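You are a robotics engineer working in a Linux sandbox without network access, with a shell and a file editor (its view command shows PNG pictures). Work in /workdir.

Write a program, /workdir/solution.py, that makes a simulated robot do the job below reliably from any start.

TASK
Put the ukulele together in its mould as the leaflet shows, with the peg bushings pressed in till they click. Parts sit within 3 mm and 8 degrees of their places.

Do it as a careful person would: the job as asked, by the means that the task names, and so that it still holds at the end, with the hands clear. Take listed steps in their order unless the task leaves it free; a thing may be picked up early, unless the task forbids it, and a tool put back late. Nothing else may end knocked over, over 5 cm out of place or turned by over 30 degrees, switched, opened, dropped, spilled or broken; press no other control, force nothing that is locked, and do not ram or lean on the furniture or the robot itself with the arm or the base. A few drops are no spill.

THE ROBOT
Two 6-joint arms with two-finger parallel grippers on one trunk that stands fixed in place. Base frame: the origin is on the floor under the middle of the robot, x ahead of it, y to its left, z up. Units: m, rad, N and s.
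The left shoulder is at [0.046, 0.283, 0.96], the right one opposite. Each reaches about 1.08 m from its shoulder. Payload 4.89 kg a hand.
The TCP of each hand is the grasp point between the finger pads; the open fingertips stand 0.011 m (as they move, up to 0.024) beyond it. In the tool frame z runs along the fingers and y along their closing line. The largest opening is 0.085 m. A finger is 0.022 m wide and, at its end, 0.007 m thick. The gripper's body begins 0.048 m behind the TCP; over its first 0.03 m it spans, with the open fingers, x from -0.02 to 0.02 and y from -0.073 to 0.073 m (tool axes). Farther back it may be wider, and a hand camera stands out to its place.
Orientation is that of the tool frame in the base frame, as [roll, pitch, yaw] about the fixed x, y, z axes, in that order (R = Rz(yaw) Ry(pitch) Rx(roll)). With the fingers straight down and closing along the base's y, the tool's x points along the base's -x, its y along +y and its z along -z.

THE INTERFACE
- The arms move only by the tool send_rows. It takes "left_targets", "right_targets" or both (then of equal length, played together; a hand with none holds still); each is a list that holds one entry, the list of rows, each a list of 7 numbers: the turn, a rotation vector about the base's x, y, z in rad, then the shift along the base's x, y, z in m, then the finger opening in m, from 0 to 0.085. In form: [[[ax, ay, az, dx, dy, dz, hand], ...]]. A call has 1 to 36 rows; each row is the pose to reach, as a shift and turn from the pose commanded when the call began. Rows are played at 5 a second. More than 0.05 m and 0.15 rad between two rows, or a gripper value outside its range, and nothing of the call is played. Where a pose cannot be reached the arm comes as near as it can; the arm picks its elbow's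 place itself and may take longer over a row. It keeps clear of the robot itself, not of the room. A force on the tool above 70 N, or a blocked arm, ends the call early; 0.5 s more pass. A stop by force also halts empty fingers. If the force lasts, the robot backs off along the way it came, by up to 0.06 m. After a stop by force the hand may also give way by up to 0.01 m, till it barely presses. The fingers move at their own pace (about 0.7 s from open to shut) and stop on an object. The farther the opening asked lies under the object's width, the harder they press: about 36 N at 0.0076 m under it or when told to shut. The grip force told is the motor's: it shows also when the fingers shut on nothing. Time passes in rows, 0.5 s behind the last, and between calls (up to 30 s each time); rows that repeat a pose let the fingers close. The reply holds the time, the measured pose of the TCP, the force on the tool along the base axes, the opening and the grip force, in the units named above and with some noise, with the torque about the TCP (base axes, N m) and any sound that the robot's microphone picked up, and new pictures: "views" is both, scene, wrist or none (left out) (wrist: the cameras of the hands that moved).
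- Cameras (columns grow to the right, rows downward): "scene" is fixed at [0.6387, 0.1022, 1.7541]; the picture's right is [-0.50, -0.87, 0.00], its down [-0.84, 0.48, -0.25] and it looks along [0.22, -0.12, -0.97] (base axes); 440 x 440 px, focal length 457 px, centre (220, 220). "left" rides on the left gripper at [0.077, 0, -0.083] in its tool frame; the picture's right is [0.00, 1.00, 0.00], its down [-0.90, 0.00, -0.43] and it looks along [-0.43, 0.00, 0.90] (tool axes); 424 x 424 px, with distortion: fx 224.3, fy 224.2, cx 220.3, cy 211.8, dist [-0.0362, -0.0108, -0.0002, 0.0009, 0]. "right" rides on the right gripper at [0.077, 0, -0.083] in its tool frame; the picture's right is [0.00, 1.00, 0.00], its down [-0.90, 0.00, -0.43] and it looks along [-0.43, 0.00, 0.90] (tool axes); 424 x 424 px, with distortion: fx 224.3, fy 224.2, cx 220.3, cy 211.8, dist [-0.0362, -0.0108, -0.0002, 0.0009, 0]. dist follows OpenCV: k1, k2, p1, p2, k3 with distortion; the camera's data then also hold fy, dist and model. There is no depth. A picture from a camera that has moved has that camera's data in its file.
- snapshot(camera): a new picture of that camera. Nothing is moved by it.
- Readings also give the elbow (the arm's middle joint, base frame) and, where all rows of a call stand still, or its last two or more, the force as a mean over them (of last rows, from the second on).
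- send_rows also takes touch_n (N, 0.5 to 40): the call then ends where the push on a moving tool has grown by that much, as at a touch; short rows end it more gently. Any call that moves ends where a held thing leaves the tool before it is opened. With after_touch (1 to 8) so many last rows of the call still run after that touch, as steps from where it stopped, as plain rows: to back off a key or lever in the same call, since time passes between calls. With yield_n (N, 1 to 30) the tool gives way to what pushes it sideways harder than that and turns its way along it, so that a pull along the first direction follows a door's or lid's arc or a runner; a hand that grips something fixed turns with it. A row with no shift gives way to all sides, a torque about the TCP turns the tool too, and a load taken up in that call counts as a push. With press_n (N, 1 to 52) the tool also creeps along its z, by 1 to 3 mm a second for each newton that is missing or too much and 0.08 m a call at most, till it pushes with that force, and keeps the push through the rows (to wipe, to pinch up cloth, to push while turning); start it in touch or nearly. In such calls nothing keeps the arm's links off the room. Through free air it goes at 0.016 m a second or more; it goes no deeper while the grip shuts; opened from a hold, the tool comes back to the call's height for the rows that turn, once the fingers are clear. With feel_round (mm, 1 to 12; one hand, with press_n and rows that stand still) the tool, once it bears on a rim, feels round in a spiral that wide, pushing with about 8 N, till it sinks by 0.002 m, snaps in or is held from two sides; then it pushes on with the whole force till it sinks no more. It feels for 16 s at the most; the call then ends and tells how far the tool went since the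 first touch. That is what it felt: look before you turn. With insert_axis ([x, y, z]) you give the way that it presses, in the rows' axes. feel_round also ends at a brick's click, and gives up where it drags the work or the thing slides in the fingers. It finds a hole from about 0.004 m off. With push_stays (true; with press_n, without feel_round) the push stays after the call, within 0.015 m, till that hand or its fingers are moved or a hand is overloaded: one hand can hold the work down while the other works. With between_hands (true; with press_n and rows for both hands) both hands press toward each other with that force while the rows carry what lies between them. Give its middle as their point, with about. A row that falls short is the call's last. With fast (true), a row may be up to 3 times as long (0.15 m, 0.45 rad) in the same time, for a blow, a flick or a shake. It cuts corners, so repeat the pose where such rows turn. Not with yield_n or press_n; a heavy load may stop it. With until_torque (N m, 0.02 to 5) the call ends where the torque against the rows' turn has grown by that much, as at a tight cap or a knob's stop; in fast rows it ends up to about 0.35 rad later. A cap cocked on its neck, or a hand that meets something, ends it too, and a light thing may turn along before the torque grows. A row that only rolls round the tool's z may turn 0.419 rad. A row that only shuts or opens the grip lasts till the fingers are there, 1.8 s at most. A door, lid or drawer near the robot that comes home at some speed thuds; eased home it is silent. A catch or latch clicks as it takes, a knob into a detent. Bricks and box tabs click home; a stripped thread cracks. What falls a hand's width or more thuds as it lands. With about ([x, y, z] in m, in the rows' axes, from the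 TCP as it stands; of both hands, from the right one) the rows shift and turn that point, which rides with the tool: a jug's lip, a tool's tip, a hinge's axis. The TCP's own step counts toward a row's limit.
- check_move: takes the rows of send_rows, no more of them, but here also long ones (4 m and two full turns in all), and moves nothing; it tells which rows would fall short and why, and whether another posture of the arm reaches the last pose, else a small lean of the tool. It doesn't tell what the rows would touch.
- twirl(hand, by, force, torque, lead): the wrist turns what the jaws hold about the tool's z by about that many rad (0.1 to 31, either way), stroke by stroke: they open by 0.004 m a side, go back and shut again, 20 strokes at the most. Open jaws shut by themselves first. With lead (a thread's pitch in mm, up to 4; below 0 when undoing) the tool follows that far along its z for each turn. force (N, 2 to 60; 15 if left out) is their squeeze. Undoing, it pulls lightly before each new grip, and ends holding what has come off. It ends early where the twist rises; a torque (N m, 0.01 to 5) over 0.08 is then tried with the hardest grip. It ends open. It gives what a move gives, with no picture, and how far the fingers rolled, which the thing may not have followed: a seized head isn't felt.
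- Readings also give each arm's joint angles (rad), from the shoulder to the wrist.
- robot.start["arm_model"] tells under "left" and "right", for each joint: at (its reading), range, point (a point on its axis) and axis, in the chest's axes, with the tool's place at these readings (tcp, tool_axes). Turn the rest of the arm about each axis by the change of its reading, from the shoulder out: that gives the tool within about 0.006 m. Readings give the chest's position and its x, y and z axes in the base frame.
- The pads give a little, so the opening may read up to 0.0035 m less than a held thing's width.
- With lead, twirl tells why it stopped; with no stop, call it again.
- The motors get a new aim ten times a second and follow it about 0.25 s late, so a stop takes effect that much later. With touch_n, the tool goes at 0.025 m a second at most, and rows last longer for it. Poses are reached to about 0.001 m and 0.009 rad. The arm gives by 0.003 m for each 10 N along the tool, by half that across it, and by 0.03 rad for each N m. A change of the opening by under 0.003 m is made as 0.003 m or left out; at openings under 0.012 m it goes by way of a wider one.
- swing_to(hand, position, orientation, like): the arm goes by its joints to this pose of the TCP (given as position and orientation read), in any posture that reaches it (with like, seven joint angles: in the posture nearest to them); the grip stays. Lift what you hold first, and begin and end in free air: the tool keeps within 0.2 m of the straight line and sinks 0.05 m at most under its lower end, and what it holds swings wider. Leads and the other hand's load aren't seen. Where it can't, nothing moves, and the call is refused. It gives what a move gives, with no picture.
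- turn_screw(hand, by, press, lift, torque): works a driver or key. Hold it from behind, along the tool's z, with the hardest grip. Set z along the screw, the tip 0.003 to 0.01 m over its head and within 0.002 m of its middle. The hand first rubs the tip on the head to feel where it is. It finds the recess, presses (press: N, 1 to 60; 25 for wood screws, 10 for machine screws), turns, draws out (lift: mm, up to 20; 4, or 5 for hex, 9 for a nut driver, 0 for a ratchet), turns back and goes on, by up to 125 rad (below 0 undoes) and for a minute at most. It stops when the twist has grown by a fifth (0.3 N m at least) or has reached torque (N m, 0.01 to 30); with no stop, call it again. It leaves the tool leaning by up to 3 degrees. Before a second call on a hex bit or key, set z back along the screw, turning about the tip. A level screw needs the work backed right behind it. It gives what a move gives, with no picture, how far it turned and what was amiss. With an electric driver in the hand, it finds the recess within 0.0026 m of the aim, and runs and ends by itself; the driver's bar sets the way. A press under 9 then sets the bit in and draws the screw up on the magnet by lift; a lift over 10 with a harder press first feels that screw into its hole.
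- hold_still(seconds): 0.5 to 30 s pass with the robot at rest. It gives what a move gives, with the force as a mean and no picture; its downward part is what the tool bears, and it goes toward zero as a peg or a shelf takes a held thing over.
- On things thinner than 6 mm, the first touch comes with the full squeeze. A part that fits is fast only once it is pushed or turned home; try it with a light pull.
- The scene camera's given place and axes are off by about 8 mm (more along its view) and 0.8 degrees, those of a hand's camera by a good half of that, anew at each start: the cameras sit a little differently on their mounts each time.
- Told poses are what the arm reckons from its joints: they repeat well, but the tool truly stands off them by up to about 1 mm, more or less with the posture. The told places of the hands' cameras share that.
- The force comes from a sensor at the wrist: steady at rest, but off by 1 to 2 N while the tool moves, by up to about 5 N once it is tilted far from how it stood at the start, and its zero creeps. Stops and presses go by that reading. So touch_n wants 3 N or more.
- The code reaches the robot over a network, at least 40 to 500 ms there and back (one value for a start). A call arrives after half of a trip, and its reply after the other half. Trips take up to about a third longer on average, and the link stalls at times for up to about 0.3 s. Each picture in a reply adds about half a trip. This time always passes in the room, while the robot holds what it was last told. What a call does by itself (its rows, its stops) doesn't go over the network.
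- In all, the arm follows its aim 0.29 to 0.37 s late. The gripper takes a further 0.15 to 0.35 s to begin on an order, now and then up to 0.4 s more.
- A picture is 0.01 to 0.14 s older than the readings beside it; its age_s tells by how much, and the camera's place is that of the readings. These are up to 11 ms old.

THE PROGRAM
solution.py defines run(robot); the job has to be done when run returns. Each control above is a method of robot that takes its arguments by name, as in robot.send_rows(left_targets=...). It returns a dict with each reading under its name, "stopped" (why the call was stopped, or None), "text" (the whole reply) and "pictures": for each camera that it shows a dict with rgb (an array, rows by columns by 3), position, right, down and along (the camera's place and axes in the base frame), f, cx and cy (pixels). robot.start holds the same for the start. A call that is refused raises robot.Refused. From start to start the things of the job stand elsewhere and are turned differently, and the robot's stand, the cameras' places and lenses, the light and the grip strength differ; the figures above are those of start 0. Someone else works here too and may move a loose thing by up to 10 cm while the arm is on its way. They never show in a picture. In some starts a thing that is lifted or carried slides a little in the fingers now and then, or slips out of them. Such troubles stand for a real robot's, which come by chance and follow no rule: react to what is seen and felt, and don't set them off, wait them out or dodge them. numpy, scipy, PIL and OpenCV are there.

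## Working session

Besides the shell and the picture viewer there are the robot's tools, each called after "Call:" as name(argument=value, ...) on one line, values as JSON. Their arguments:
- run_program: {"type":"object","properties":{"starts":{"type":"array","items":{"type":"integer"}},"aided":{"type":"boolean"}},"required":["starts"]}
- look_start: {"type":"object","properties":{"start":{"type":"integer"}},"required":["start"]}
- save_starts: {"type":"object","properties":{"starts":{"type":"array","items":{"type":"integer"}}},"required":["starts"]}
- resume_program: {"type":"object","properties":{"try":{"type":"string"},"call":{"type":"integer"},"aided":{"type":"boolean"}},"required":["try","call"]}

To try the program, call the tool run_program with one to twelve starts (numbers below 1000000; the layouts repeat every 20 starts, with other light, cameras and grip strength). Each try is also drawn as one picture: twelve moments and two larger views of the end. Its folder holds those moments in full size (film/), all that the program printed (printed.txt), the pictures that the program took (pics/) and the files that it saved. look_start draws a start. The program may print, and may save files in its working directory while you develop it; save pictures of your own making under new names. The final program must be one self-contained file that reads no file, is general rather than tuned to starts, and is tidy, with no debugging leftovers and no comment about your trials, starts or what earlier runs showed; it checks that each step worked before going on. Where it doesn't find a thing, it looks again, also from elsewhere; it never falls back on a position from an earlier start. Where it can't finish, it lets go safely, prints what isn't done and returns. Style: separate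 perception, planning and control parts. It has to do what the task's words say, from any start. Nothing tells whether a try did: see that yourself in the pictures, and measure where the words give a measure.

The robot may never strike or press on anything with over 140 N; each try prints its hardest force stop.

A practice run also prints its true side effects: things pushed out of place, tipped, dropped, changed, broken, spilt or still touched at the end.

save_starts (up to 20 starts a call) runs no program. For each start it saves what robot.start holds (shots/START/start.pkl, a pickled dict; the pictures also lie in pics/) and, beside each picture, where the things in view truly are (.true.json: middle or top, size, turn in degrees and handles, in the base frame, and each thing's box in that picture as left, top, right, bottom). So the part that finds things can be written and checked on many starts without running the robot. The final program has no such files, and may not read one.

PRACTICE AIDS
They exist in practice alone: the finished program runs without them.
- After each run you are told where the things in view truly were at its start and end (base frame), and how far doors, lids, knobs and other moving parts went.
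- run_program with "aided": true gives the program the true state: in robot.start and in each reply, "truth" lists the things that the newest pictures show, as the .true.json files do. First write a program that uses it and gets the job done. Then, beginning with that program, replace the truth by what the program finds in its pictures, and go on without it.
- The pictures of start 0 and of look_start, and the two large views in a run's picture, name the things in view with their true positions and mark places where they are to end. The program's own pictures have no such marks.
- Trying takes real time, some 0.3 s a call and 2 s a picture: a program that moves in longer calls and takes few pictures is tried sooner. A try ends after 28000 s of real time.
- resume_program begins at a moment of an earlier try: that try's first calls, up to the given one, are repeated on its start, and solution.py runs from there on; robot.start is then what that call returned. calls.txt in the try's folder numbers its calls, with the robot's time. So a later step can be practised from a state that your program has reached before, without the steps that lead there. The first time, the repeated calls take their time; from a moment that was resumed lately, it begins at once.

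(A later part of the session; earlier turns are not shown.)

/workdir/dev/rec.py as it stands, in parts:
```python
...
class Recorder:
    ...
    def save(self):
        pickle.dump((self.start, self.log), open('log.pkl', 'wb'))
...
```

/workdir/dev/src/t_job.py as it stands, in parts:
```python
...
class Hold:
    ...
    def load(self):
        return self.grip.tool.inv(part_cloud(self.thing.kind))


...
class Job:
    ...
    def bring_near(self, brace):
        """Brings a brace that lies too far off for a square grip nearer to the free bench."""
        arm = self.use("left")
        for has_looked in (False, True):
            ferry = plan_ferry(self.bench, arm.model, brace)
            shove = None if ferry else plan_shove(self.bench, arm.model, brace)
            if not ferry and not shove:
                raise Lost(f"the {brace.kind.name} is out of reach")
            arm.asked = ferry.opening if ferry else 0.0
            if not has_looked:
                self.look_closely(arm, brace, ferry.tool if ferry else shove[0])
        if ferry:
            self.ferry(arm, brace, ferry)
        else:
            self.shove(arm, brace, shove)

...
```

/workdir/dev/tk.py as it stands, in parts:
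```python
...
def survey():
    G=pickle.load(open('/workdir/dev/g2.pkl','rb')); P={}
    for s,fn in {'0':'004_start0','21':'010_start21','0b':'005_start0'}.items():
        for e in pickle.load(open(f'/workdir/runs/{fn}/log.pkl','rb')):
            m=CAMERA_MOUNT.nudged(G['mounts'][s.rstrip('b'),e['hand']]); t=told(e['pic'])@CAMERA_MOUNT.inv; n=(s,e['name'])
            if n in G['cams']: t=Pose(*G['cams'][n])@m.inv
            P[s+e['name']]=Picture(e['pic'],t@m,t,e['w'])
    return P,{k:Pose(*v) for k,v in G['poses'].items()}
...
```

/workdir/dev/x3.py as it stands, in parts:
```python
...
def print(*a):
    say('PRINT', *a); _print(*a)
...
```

```bash
cd /workdir; cat > dev/c4.py <<'E'
from tk import *
for n in sorted(glob.glob('/workdir/runs/'+sys.argv[1]+'*/log.pkl')):
    start,log=pickle.load(open(n,'rb'))
    for i,(m,kw,r) in enumerate(log):
        for l in r['text'].split('\n'):
            if 'out of reach' in l or 'leant' in l: print(n[14:26],i,len(list(kw.values())[0][0]),l[:10],l[l.find('row'):][:130])
E
python dev/c4.py 037; sed -n '/STEP 2/,$p' runs/037_start103/trace.txt | cut -c1-150;  sed -n '/STEP 1/,$p' runs/037_start105/trace.txt | cut -c1-170 | sed -E 's/ +/ /g; s/sd \[[^]]*\]//'
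```

```text
037_start102 166 8 left hand  row 7 (row 7: joint 6 at its end (1 is at the shoulder); short by 0.022 m and 0.017 rad)
037_start103 132 8 left hand  row 7 (row 7: joint 6 at its end (1 is at the shoulder); short by 0.022 m and 0.035 rad)
037_start104 252 8 left hand  row 7 (row 7: joint 6 at its end (1 is at the shoulder); short by 0.022 m and 0.017 rad)
037_start105 163 8 left hand  row 7 (row 7: joint 6 at its end (1 is at the shoulder); short by 0.022 m and 0.017 rad)
037_start106 120 13 left hand  row 7 (row 7: the arm would meet the other arm; short by 0.004 m and 0.052 rad)
037_start106 162 8 left hand  row 7 (row 7: joint 6 at its end (1 is at the shoulder); short by 0.022 m and 0.035 rad)
037_start108 194 8 left hand  row 6 (row 6: joint 6 at its end (1 is at the shoulder); short by 0.033 m and 0.017 rad)
037_start110 152 8 left hand  row 7 (row 7: joint 6 at its end (1 is at the shoulder); short by 0.012 m and 0.035 rad)
037_start115 143 8 left hand  row 7 (row 7: joint 6 at its end (1 is at the shoulder); short by 0.022 m and 0.035 rad)
STEP 2 soundboard call 115 t 285.9
  plan left soundboard [756.  241.6 752.7] yaw-89.9 up[-0. -0.  1.] | A [34. 24.] w67 lean38 az-26 | A [34. 24.] w67 lean38 az-26 call 115
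   relocate [ 0.03  0.53 -0.41 -0.99 -0.93  0.51] sd [0.05 0.05 0.07 1.27 0.91 0.9 ] m1.00 n381
   feel 4 asked -11.4 went [  0.1  -0.1 -11.7] False F [2. 1. 0.] w 0.0796
   fingers 0.0 67.6 F [1.9 1.2 0. ]
   measure_held [-0.84 -0.05  0.11  1.31 -1.5  -1.95] sd [0.09 0.08 0.23 3.02 3.36 0.9 ] m0.94 n104
   measure_host [ 0.2  -0.06 -0.18 -0.14  0.26 -0.16] sd [0.15 0.2  0.41 2.54 2.   1.4 ] m0.97 n60
   settle 2 [ 0.13 -0.31 -0.04  0.35 -0.3  -0.62]
   feel 4 asked -13.7 went [ 0.1 -0.2 -4.9] True F [1.7 1.5 1.1] w 0.0676
   push (8.0, 8) went [ 0.5  1.  -6.7] F [4.4 4.  4.9] 
   push (1, 9) went [-0.2  0.2  0.6] F [2.3 4.5 1.2] 
   lower True [-0.5  0.4  0.9]
   fingers 73.2 73.2 F [1.4 1.1 0.1]
PRINT soundboard: the arm fell short
   fingers 79.2 79.2 F [0.8 0.7 0.1]
   look_for [ 959.61 -124.15  804.75] []
   look_for [959.53  -3.32 739.41] []
PRINT TROUBLE 2 no soundboard is to be found
STEP 1 long brace call 68 t 164.0
 relocate [ 0.5 -0.01 -0.26 -3.49 -4.58 -3.04]  m0.91 n363
 ferry long brace [1062.7 136.6 753.4] yaw-1.3 up[ 0. -0. 1.] lean30 az-36 roll25 call 73
 feel 3.0 asked -14.5 went [ 6. -0.3 -14.9] False F [-1.5 0.1 0.6] w 0.0148
 fingers 0.0 6.8999999999999995 F [-1.4 -0.2 0.7]
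 feel 2.5 asked -18.0 went [ 0.1 -0.2 -13.3] True F [-1.6 0. 1.6] w 0.0069
 fingers 22.0 22.0 F [-1.6 0. 0.6]
 look_for [997.16 311.99 745.91] ['long brace [997.1 312.6 745.9] yaw23.7 up[ 0. -0. 1.]']
 plan right long brace [997.1 312.6 745.9] yaw23.7 up[ 0. -0. 1.] | A [ 0 60] w7 lean46 az-66 | A [0 0] w7 lean38 az0 call 84
 relocate [ 0.14 -0.59 -0.29 -5.74 -0.26 -0.29]  m0.91 n340
 feel 4 asked -14.8 went [ 0.1 0. -14.9] False F [-1.7 -0.9 1.3] w 0.016
 fingers 0.0 6.8999999999999995 F [-1.9 -0.8 1.1]
 ! stopped in row 9 (left hand): the held thing left the tool; the commanded pose is now the measured one
PRINT long brace: the part slipped out of the fingers
 fingers 0.0 0.0 F [-1.4 0. -0.1]
 fingers 12.0 12.0 F [-1.3 0.1 -0.1]
 look_for [974.56 271.59 837.24] ['long brace [988.3 334.6 745.8] yaw24.2 up[0. 0. 1.]']
 plan right long brace [988.3 334.6 745.8] yaw24.2 up[0. 0. 1.] | A [ 0 60] w7 lean46 az-66 | A [0 0] w7 lean38 az0 call 99
 relocate [ 0.32 -0.42 -0.18 -5.34 0.24 -0.31]  m0.89 n340
 feel 4 asked -14.4 went [ -0.2 0.1 -14.2] False F [-1.7 -1.3 0.1] w 0.016
 fingers 0.0 6.8999999999999995 F [-1.7 -0.9 -0.1]
 measure_held [-0.38 0.01 -0.13 0.47 8.39 -3.62]  m1.00 n244
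 fingers 0.0 6.8999999999999995 F [-1.2 -0.5 0.8]
 fingers 18.9 18.8 F [-0.8 -0.2 0.5]
 measure_held [-2.31 -0. -0.4 0.51 0.27 -0.7 ]  m1.00 n200
 measure_host [ 0.03 -0.4 -0.19 -0.01 1.18 -1.94]  m0.97 n116
 settle 4 [ 0.02 -0.27 0.09 0.02 0.08 0.26]
 feel 3.0 asked -2.8 went [ 0. 0.1 -2.4] False F [-1.1 0.2 1.6] w 0.0069
 fingers 9.0 9.9 F [-1.2 -0.1 0.9]
 fingers 0.0 6.8999999999999995 F [-0.8 -0.5 0.9]
 feel 3.0 asked 0.0 went [ 2.9 -0.1 0.1] False F [-1.5 -0.1 0.9] w 0.0069
 fingers 9.0 9.9 F [-0.8 -0.2 0.9]
 fingers 0.0 0.0 F [-1.2 -0.3 0.5]
 fingers 12.0 12.0 F [-1. -0.5 0.4]
 measure_host [ 0.01 -0.3 -0.1 -1.94 1.52 -0.89]  m0.96 n160
 measure_seated [-0.27 0.01 -0.72 -2.73 0.03 -2.68]  m1.00 n169
STEP 2 soundboard call 133 t 304.7
 plan left soundboard [757.2 241.7 753.7] yaw-90.0 up[-0. -0. 1.] | A [34. 24.] w67 lean38 az-26 | A [34. 24.] w67 lean38 az-26 call 133
 relocate [-0.04 0.17 -0.29 -0.23 -1.28 0.16]  m1.00 n376
 feel 4 asked -11.4 went [ 0.2 -1.1 -11. ] False F [-0.8 -0.6 0.9] w 0.0792
 fingers 0.0 67.2 F [-0.8 -0.2 1. ]
 ! stopped in row 6 (left hand): the held thing left the tool; the commanded pose is now the measured one
PRINT soundboard: the part slipped out of the fingers
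 fingers 0.0 0.0 F [-1.5 -0.6 0.8]
 fingers 12.0 12.0 F [-1.6 -0.7 0.9]
 look_for [756.36 242.17 835.4 ] ['soundboard [756.8 241.9 753.5] yaw-90.2 up[ 0. -0. 1.]']
 plan left soundboard [756.8 241.9 753.5] yaw-90.2 up[ 0. -0. 1.] | A [34. 24.] w67 lean38 az-26 | A [34. 24.] w67 lean38 az-26 call 149
 relocate [-0.28 -0.19 -0.07 -0.04 -0.89 -0.15]  m1.00 n373
 feel 4 asked -11.3 went [ 0.4 0.2 -11.1] False F [-1.8 -0.3 0.6] w 0.0799
 fingers 0.0 67.6 F [-1.4 -0.6 0.9]
 measure_held [-0.68 0.13 -0.01 2.79 -2.25 -4.52]  m0.94 n95
 measure_host [-0.15 0.15 -0.04 -0.05 0. -0.07]  m0.92 n60
 settle 2 [ 0.28 0.42 -0.47 0.04 0.42 0.1 ]
 feel 4 asked -13.7 went [ -0.2 -0.6 -12.4] False F [-1.1 -1.9 3. ] w 0.0676
 lower True [ 0.18 0.12 -0.73]
 fingers 73.6 74.30000000000001 F [-1.5 -0.6 1.4]
PRINT soundboard: the arm fell short
 fingers 80.3 80.4 F [-0.9 -0.5 1.2]
 look_for [ 960.41 -124.06 805.98] []
 look_for [960.26 -3.58 740.47] []
PRINT TROUBLE 2 no soundboard is to be found
```

```bash
cd /workdir; f() { sed -E 's/ +/ /g; s/sd \[[^]]*\]//; s/999999+//; s/000000+[0-9]//' | cut -c1-150; }; sed -n '/STEP 1/,/STEP 2/p' runs/037_start106/trace.txt | f | head -32; echo; grep -E "shove|ferry|look_for|PRINT|fingers 0" runs/037_start104/trace.txt | f | head -22; echo;  sed -n '/STEP 2/,$p' runs/037_start110/trace.txt | f | head -20
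```

```text
STEP 1 long brace call 83 t 228.6
 relocate [ 1.21 -0.26 -0.35 -3.87 -6.3 -3.18]  m0.98 n358
 ferry long brace [1069.1 147.4 753.5] yaw0.9 up[ 0.01 -0. 1. ] lean29 az-34 roll25 call 88
 feel 3.0 asked -14.5 went [ 6.5 0.8 -14.6] False F [-0.5 1. 0.6] w 0.0149
 fingers 0.0 6.85 F [-0.5 1.2 0.4]
 feel 2.5 asked -18.0 went [ 0.4 -0.1 -12. ] True F [-0.9 0.4 1.8] w 0.0069
 fingers 22.0 22.1 F [-0.6 0.4 0.9]
 look_for [997.19 312.96 746.2 ] ['long brace [997.7 313. 744.9] yaw23.8 up[0. 0. 1.]']
 plan right long brace [997.7 313. 744.9] yaw23.8 up[0. 0. 1.] | A [ 0 60] w7 lean46 az-66 | A [0 0] w7 lean38 az0 call 99
 relocate [ 0.34 -0.88 0.21 -1.76 0.16 -1.12]  m0.99 n336
 feel 4 asked -13.8 went [ 0.9 0.1 -13.6] False F [-0.6 1.3 0.9] w 0.0158
 fingers 0.0 6.85 F [-0.9 1.5 1.1]
 measure_held [ 0.64 0.1 -0.19 -0.31 3.04 -1.88]  m0.76 n242
 fingers 0.0 0.0 F [0.5 0.5 0.9]
PRINT long brace: the fingers missed the long brace
 fingers 0.0 6.85 F [-0.2 0.5 0.3]
 feel 3.0 asked -30.0 went [-0.2 0.1 -9.8] True F [-0.6 1.6 -0.8] w 0.0069
 fingers 12.9 12.9 F [-0.5 1.7 -0.6]
 look_for [716.15 -1.72 875.51] ['long brace [643. 65.2 742.9] yaw-0.1 up[-1. -0. -0.]']
 plan right long brace [643. 65.2 742.9] yaw-0.1 up[-1. -0. -0.] | B [ 0 -60] w11 lean42 az90 | A [0 0] w7 lean26 az0 call 120
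PRINT long brace: the arm fell short
 fingers 26.8 26.7 F [-0.2 1.8 0.6]
 look_for [642.97 65.16 742.86] ['long brace [715.2 42.4 755.3] yaw0.6 up[ 0. -0.12 0.99]']
 plan right long brace [715.2 42.4 755.3] yaw0.6 up[ 0. -0.12 0.99] | A [0 0] w7 lean34 az-89 | A [0 0] w7 lean27 az0 call 127
 relocate [-0.47 -0.91 -0.24 2.1 0.21 -0.64]  m0.86 n347
 feel 4 asked -23.2 went [ 0.5 0.2 -23. ] False F [-1.9 1.2 -0.4] w 0.0158
 fingers 0.0 6.85 F [-1.9 1.3 -0.2]
 measure_held [ 0.47 -0.03 -0.23 -21.85 -9.05 -2.19]  m1.00 n164
 measure_host [ 0.11 -0.15 0.07 0.09 1.04 -0.84]  m0.96 n121
 settle 1 [ 0.07 -0.39 -0.28 0.07 -0.13 -0.48]
 feel 3.0 asked -2.8 went [-0.1 0.3 -2.1] False F [0.3 0.5 1.3] w 0.0069
 fingers 9.0 9.9 F [0.4 0.5 1.3]

 shove short brace [1009.9 117.1 745.9] yaw-182.5 up[-0. -0. 1.] lean28 az-15 [ 8.64 117.97 -0.32] call 27
 look_for [1018.53 234.48 745.9 ] ['short brace [1008.1 142.9 745.9] yaw-183.2 up[-0. -0. 1.]']
 shove short brace [1008.2 143.4 745.4] yaw-183.2 up[-0.01 -0.01 1. ] lean25 az-15 [ 9.62 118.5 -0.45] call 41
 look_for [1018.27 261.57 745.45] ['short brace [1005.4 152.7 746.2] yaw-184.1 up[-0. 0. 1.]']
 shove short brace [1005.6 153. 745.9] yaw-184.1 up[-0. -0. 1.] lean23 az-15 [ 10.58 114.09 -0.38] call 55
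 look_for [1016.65 267.18 745.85] ['short brace [1002.9 163.9 745.8] yaw-183.4 up[-0. 0. 1.]']
 shove short brace [1002.9 164.2 746.4] yaw-183.4 up[-0. 0. 1.] lean21 az-15 [ 2.59 30.74 -0.13] call 69
 look_for [1005.74 194.52 746.37] ['short brace [1004.2 188.4 746.3] yaw-183.6 up[-0. 0. 1.]']
 shove short brace [1004.2 188.8 746. ] yaw-183.4 up[-0. 0. 1.] lean26 az-60 [ 5.41 74.32 -0.14] call 82
 look_for [1010.51 263.33 746.04] ['short brace [1004.6 192.4 746.3] yaw-183.6 up[-0. 0. 1.]']
 shove short brace [1004.6 192.6 746. ] yaw-183.4 up[-0. 0. 1.] lean25 az-60 [ 4.99 70.71 -0.11] call 94
 look_for [1009.62 263.42 745.98] ['short brace [1004. 199. 746.1] yaw-183.7 up[-0. 0. 1.]']
 shove short brace [1004. 199.5 745.5] yaw-183.5 up[-0. 0. 1.] lean21 az-45 [ 3.47 46.86 -0.09] call 107
 look_for [1007.84 246.49 745.45] ['short brace [999.2 214.3 745.6] yaw0.0 up[0. 0. 1.]']
 shove short brace [999.4 214.9 745.8] yaw0.0 up[0. 0. 1.] lean17 az-15 [ 1.25 47.66 -0.3 ] call 122
 look_for [1000.95 262.28 745.77] ['short brace [1001.6 248.7 746. ] yaw-0.2 up[-0. 0. 1.]']
 ferry short brace [1001.3 248.8 745.8] yaw-0.0 up[-0. -0. 1.] lean40 az-82 roll7 call 135
 fingers 0.0 0.0 F [ 1.5 -0.6 6.5]
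PRINT short brace: the fingers missed the short brace
 look_for [1001.31 248.77 745.76] ['short brace [1002.8 248.8 745.9] yaw0.1 up[-0. 0. 1.]']
 shove short brace [1002.3 248.6 745.7] yaw0.2 up[-0. -0. 1.] lean16 az-15 [ 0.66 30.3 -0.21] call 148
 look_for [1003.04 279.35 745.74] ['short brace [1001.7 276.6 746.2] yaw0.5 up[0. 0. 1.]']

STEP 2 soundboard call 133 t 313.6
 plan left soundboard [757. 240.4 753. ] yaw-90.0 up[ 0. -0. 1.] | A [34. 24.] w67 lean38 az-26 | A [34. 24.] w67 lean38 az-26 call 133
 relocate [ 0.11 0.1 0.16 0.06 -1.08 -0.46]  m1.00 n389
 feel 4 asked -11.3 went [ 0.4 -0.1 -11.2] False F [ 0.8 0.1 -0.5] w 0.0792
 fingers 0.0 67.6 F [0.8 0. 1.4]
 measure_held [ 0.05 0.2 -0.13 0.92 -0.51 2.01]  m0.90 n94
 measure_host [ 0.08 0.49 0.18 0.21 -0.67 0.34]  m0.95 n60
 settle 4 [ 0.29 -0.47 0.37 0.05 -0.47 0.37]
 feel 4 asked -13.7 went [ 0. 0.7 -6.8] True F [ 0.9 -0.3 0.3] w 0.0676
 push (8.0, 8) went [ 0.2 0.4 -3.6] F [2.5 2.2 6.6] 
 push (1, 9) went [-0.4 -0.3 1.7] F [0.9 0.2 0.7] 
 lower True [-0.15 -0. 3.63]
 fingers 73.6 74.3 F [ 0.8 -0.1 -0.5]
PRINT soundboard: the arm fell short
 fingers 80.4 80.4 F [ 0.5 0.1 -1. ]
 look_for [ 960.36 -125.53 805.54] []
 look_for [959.88 -4.82 739.72] []
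PRINT TROUBLE 2 no soundboard is to be found
```

```bash
cd /workdir; for d in runs/037_*; do echo -n "${d:14} "; grep -E "STEP|shove|ferry|fingers 9.0|measure_seated|PRINT" $d/trace.txt | awk '/STEP 2/{exit} /STEP/{printf "| "} /shove/{printf "S "} /ferry/{for(i=1;i<=NF;i++) if($i~/^roll/) printf "F%s ", substr($i,5)} /fingers 9/{printf "j"} /PRINT/{printf "! "} /seated/{printf " %s ", $(NF-1)}'; echo; done
```

```text
102 | S S S S F7 j m0.99 | F32 j m0.96 
103 | S F8 j m0.66 | F20 j m0.97 
104 | S S S S S S S S F7 ! S F5 j m0.99 | F26 j m0.98 
105 | S F11 j m0.97 | F25 ! jj m1.00 
106 | S S F13 j m0.92 | F25 ! ! j m0.99 
108 | S S S S S F14 jjj m0.81 | F20 j m0.99 
110 | S F4 j m0.99 | F25 jjjjj m0.64 
115 | S S F3 j m0.94 | F25 j m0.95 
```

```bash
cd /workdir; cat > dev/fs.py <<'E'
# fs.py run:step:idx,idx ...  -> tiles chosen cells of fitNN.png into v/a.png
import sys
from PIL import Image,ImageDraw
cells=[]
for a in sys.argv[1:]:
    r,k,ix=a.split(':'); n,s=r.split('_'); im=Image.open(f'/workdir/runs/{n}_start{s}/fit{int(k):02d}.png')
    cs=[im.crop((330*(j%5),330*(j//5),330*(j%5+1),330*(j//5+1))) for j in range(im.width//330*(im.height//330))]; cs=[c for c in cs if c.getbbox()]
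    for j in ix.split(','):
        c=cs[int(j)]; ImageDraw.Draw(c).text((2,318),f'{r}:{k}:{j}',fill='yellow'); cells.append(c)
M=Image.new('RGB',(330*min(4,len(cells)),330*((len(cells)+3)//4)))
for j,c in enumerate(cells): M.paste(c,(330*(j%4),330*(j//4)))
M.save('/workdir/v/a.png')
E
python dev/fs.py 037_103:0:-1 037_108:0:-1 037_110:1:-1 037_106:1:2; f() { sed -E 's/ +/ /g; s/sd \[[^]]*\]//; s/999999+//; s/000000+[0-9]//' | cut -c1-110; }; sed -n '/STEP 1/,/STEP 2/p' runs/037_start110/trace.txt | f | tail -28;  sed -n '/STEP 0/,/STEP 1/p' runs/037_start103/trace.txt | f | tail -11
```

```text
 fingers 0.0 7.2 F [ 1. 0.1 -0.8]
 fingers 18.8 18.8 F [-0.7 -0.2 -1. ]
 measure_held [ -0.35 0.06 -0.17 0.29 -11.09 0.87]  m1.00 n187
 measure_host [ 0.09 0.4 -0.3 0.64 -0.54 1.73]  m0.98 n123
 settle 0 [-0.32 -0.22 0.33 -0.32 0.17 -0.52]
 feel 3.0 asked -2.8 went [ 0. 0.1 -2. ] False F [-0.1 -1.1 2.3] w 0.0068
 fingers 9.0 10.0 F [-1. -1.1 0. ]
 fingers 0.0 6.8 F [-1.2 -1.2 0. ]
 feel 3.0 asked -0.0 went [ 2.1 0.1 -0.1] False F [-1.1 -1.5 -0.4] w 0.0068
 fingers 9.0 10.0 F [-0.8 -1.3 0.3]
 fingers 0.0 7.2 F [-1. -1. -0.1]
 feel 3.0 asked -0.0 went [0.2 0.2 0.2] True F [-1.6 -1.5 0. ] w 0.0072
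 fingers 9.0 10.0 F [-0.9 -1.3 0. ]
 fingers 0.0 7.2 F [-0.7 -1.4 0.2]
 feel 3.0 asked -0.0 went [ 0.1 -0.2 0. ] True F [-1.3 -1. 0.2] w 0.0072
 fingers 9.0 10.0 F [-0.9 -1. 0.2]
 fingers 0.0 7.2 F [-1. -1.2 0. ]
 feel 3.0 asked -0.0 went [0.1 0. 0.1] True F [-1.5 -1.1 0.1] w 0.0072
 measure_held [ -2.01 -0.21 -0.03 0.19 -3.36 -18.31]  m0.62 n190
 measure_host [ 0.18 0.32 -0.18 0.07 -0.44 1.9 ]  m0.97 n124
 settle 2 [-0.34 0.11 0.58 -0.34 -0.26 1.03]
 feel 3.0 asked -2.8 went [ 0.1 -0.1 -3.4] False F [-0.7 -1.2 0.4] w 0.0072
 fingers 9.0 10.0 F [-0.9 -1. 0.1]
 fingers 0.0 0.0 F [-0.8 -1.6 -0.1]
 fingers 12.0 12.0 F [-1.2 -1.5 0. ]
 measure_host [ 0.01 0.36 0.01 -0.28 -1.49 1.53]  m0.97 n168
 measure_seated [-0.25 0.11 -0.1 0.55 -0.03 1.51]  m0.64 n183
STEP 2 soundboard call 133 t 313.6
 fingers 0.0 6.8 F [ 2.8 1.2 -0.9]
 measure_held [-0.23 -0.11 -0.2 0.18 -9.41 -1.07]  m1.00 n114
 measure_host [ 0.33 -0.25 -0.23 -0.63 0.89 0.05]  m1.00 n126
 settle 1 [-0.03 -0.43 -0.04 -0.03 -0.27 -0.27]
 feel 3.0 asked -2.8 went [-0.2 0.4 -2.7] False F [0.6 0.8 0. ] w 0.0068
 fingers 9.0 10.0 F [0.8 0.9 0.1]
 fingers 0.0 0.0 F [ 0.5 1.2 -0.4]
 fingers 12.0 12.0 F [ 0.6 0.7 -0.6]
 measure_host [ 0.5 -0.39 -0.48 -1.59 1.12 0.24]  m1.00 n152
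 measure_seated [ 0.02 -0.21 -0.03 -0.19 -0.01 5.38]  m0.66 n149
STEP 1 long brace call 71 t 182.2
```

View /workdir/v/a.png

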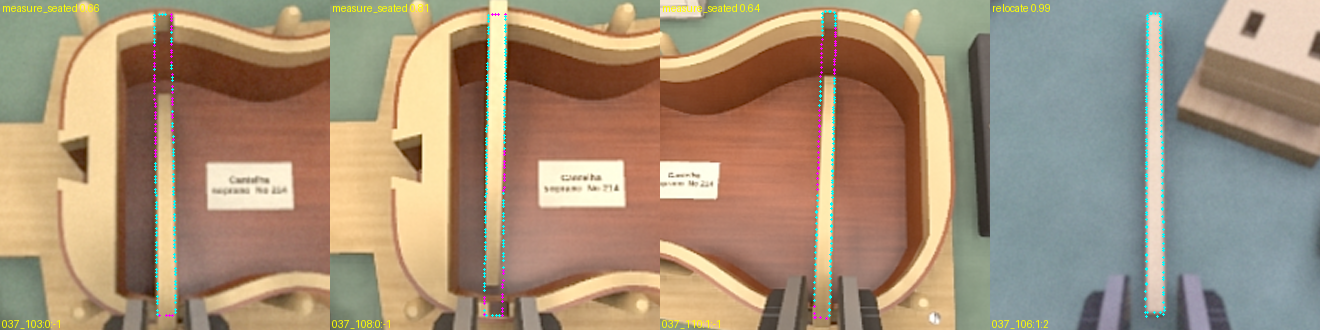

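```bash
cd /workdir; python dev/fs.py 037_106:1:3,4 037_105:1:-6 037_110:1:3; cp v/a.png v/b.png; python - <<'E'
import pickle,numpy as np
start,log=pickle.load(open('/workdir/runs/037_start106/log.pkl','rb'))
for i in range(103,114):
    m,kw,r=log[i]
    print(i,m,list(kw)[0],kw.get('camera',''),r.get('t'),r.get('left_gripper_width'),r.get('right_gripper_width'),r.get('right_position'),r.get('right_force'),r['stopped'])
E
```

```text
103 send_rows left_targets  279.4 0.0158 0.0851 [0.555, -0.3995, 0.9833] [-0.2, 0.3, 0.3] None
104 send_rows left_targets  281.0 0.0158 0.0851 [0.5549, -0.3996, 0.9833] [0.0, 0.3, 0.5] None
105 send_rows left_targets  282.6 0.0069 0.0851 [0.555, -0.3996, 0.9833] [-0.1, 0.4, 0.2] None
106 send_rows left_targets  287.4 0.0069 0.0851 [0.5549, -0.3997, 0.9833] [-0.5, 0.2, 0.4] None
107 send_rows right_targets  295.4 0.0069 0.0224 [0.7156, -0.1729, 0.9375] [0.1, 0.2, 1.1] None
108 snapshot camera left None None None None None None
109 send_rows right_targets  299.1 0.0069 0.0224 [0.7163, -0.0102, 0.8976] [0.5, 0.6, 0.9] None
110 send_rows right_targets  300.9 0.0069 0.0 [0.7164, -0.0103, 0.8977] [0.5, 0.5, 0.9] None
111 send_rows left_targets  302.1 0.0069 0.0 [0.7164, -0.0103, 0.8977] [0.6, 0.6, 0.9] None
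112 send_rows left_targets  304.2 0.0069 0.0 [0.7164, -0.0104, 0.8981] [0.9, 0.4, 2.5] None
113 send_rows left_targets  305.9 0.0069 0.0 [0.7165, -0.0103, 0.8977] [0.7, 0.3, 1.2] stopped in row 5 (left hand): the force on the tool changed by as much as was asked; the commanded pose now lies on the row's line, as far along as the tool got
```

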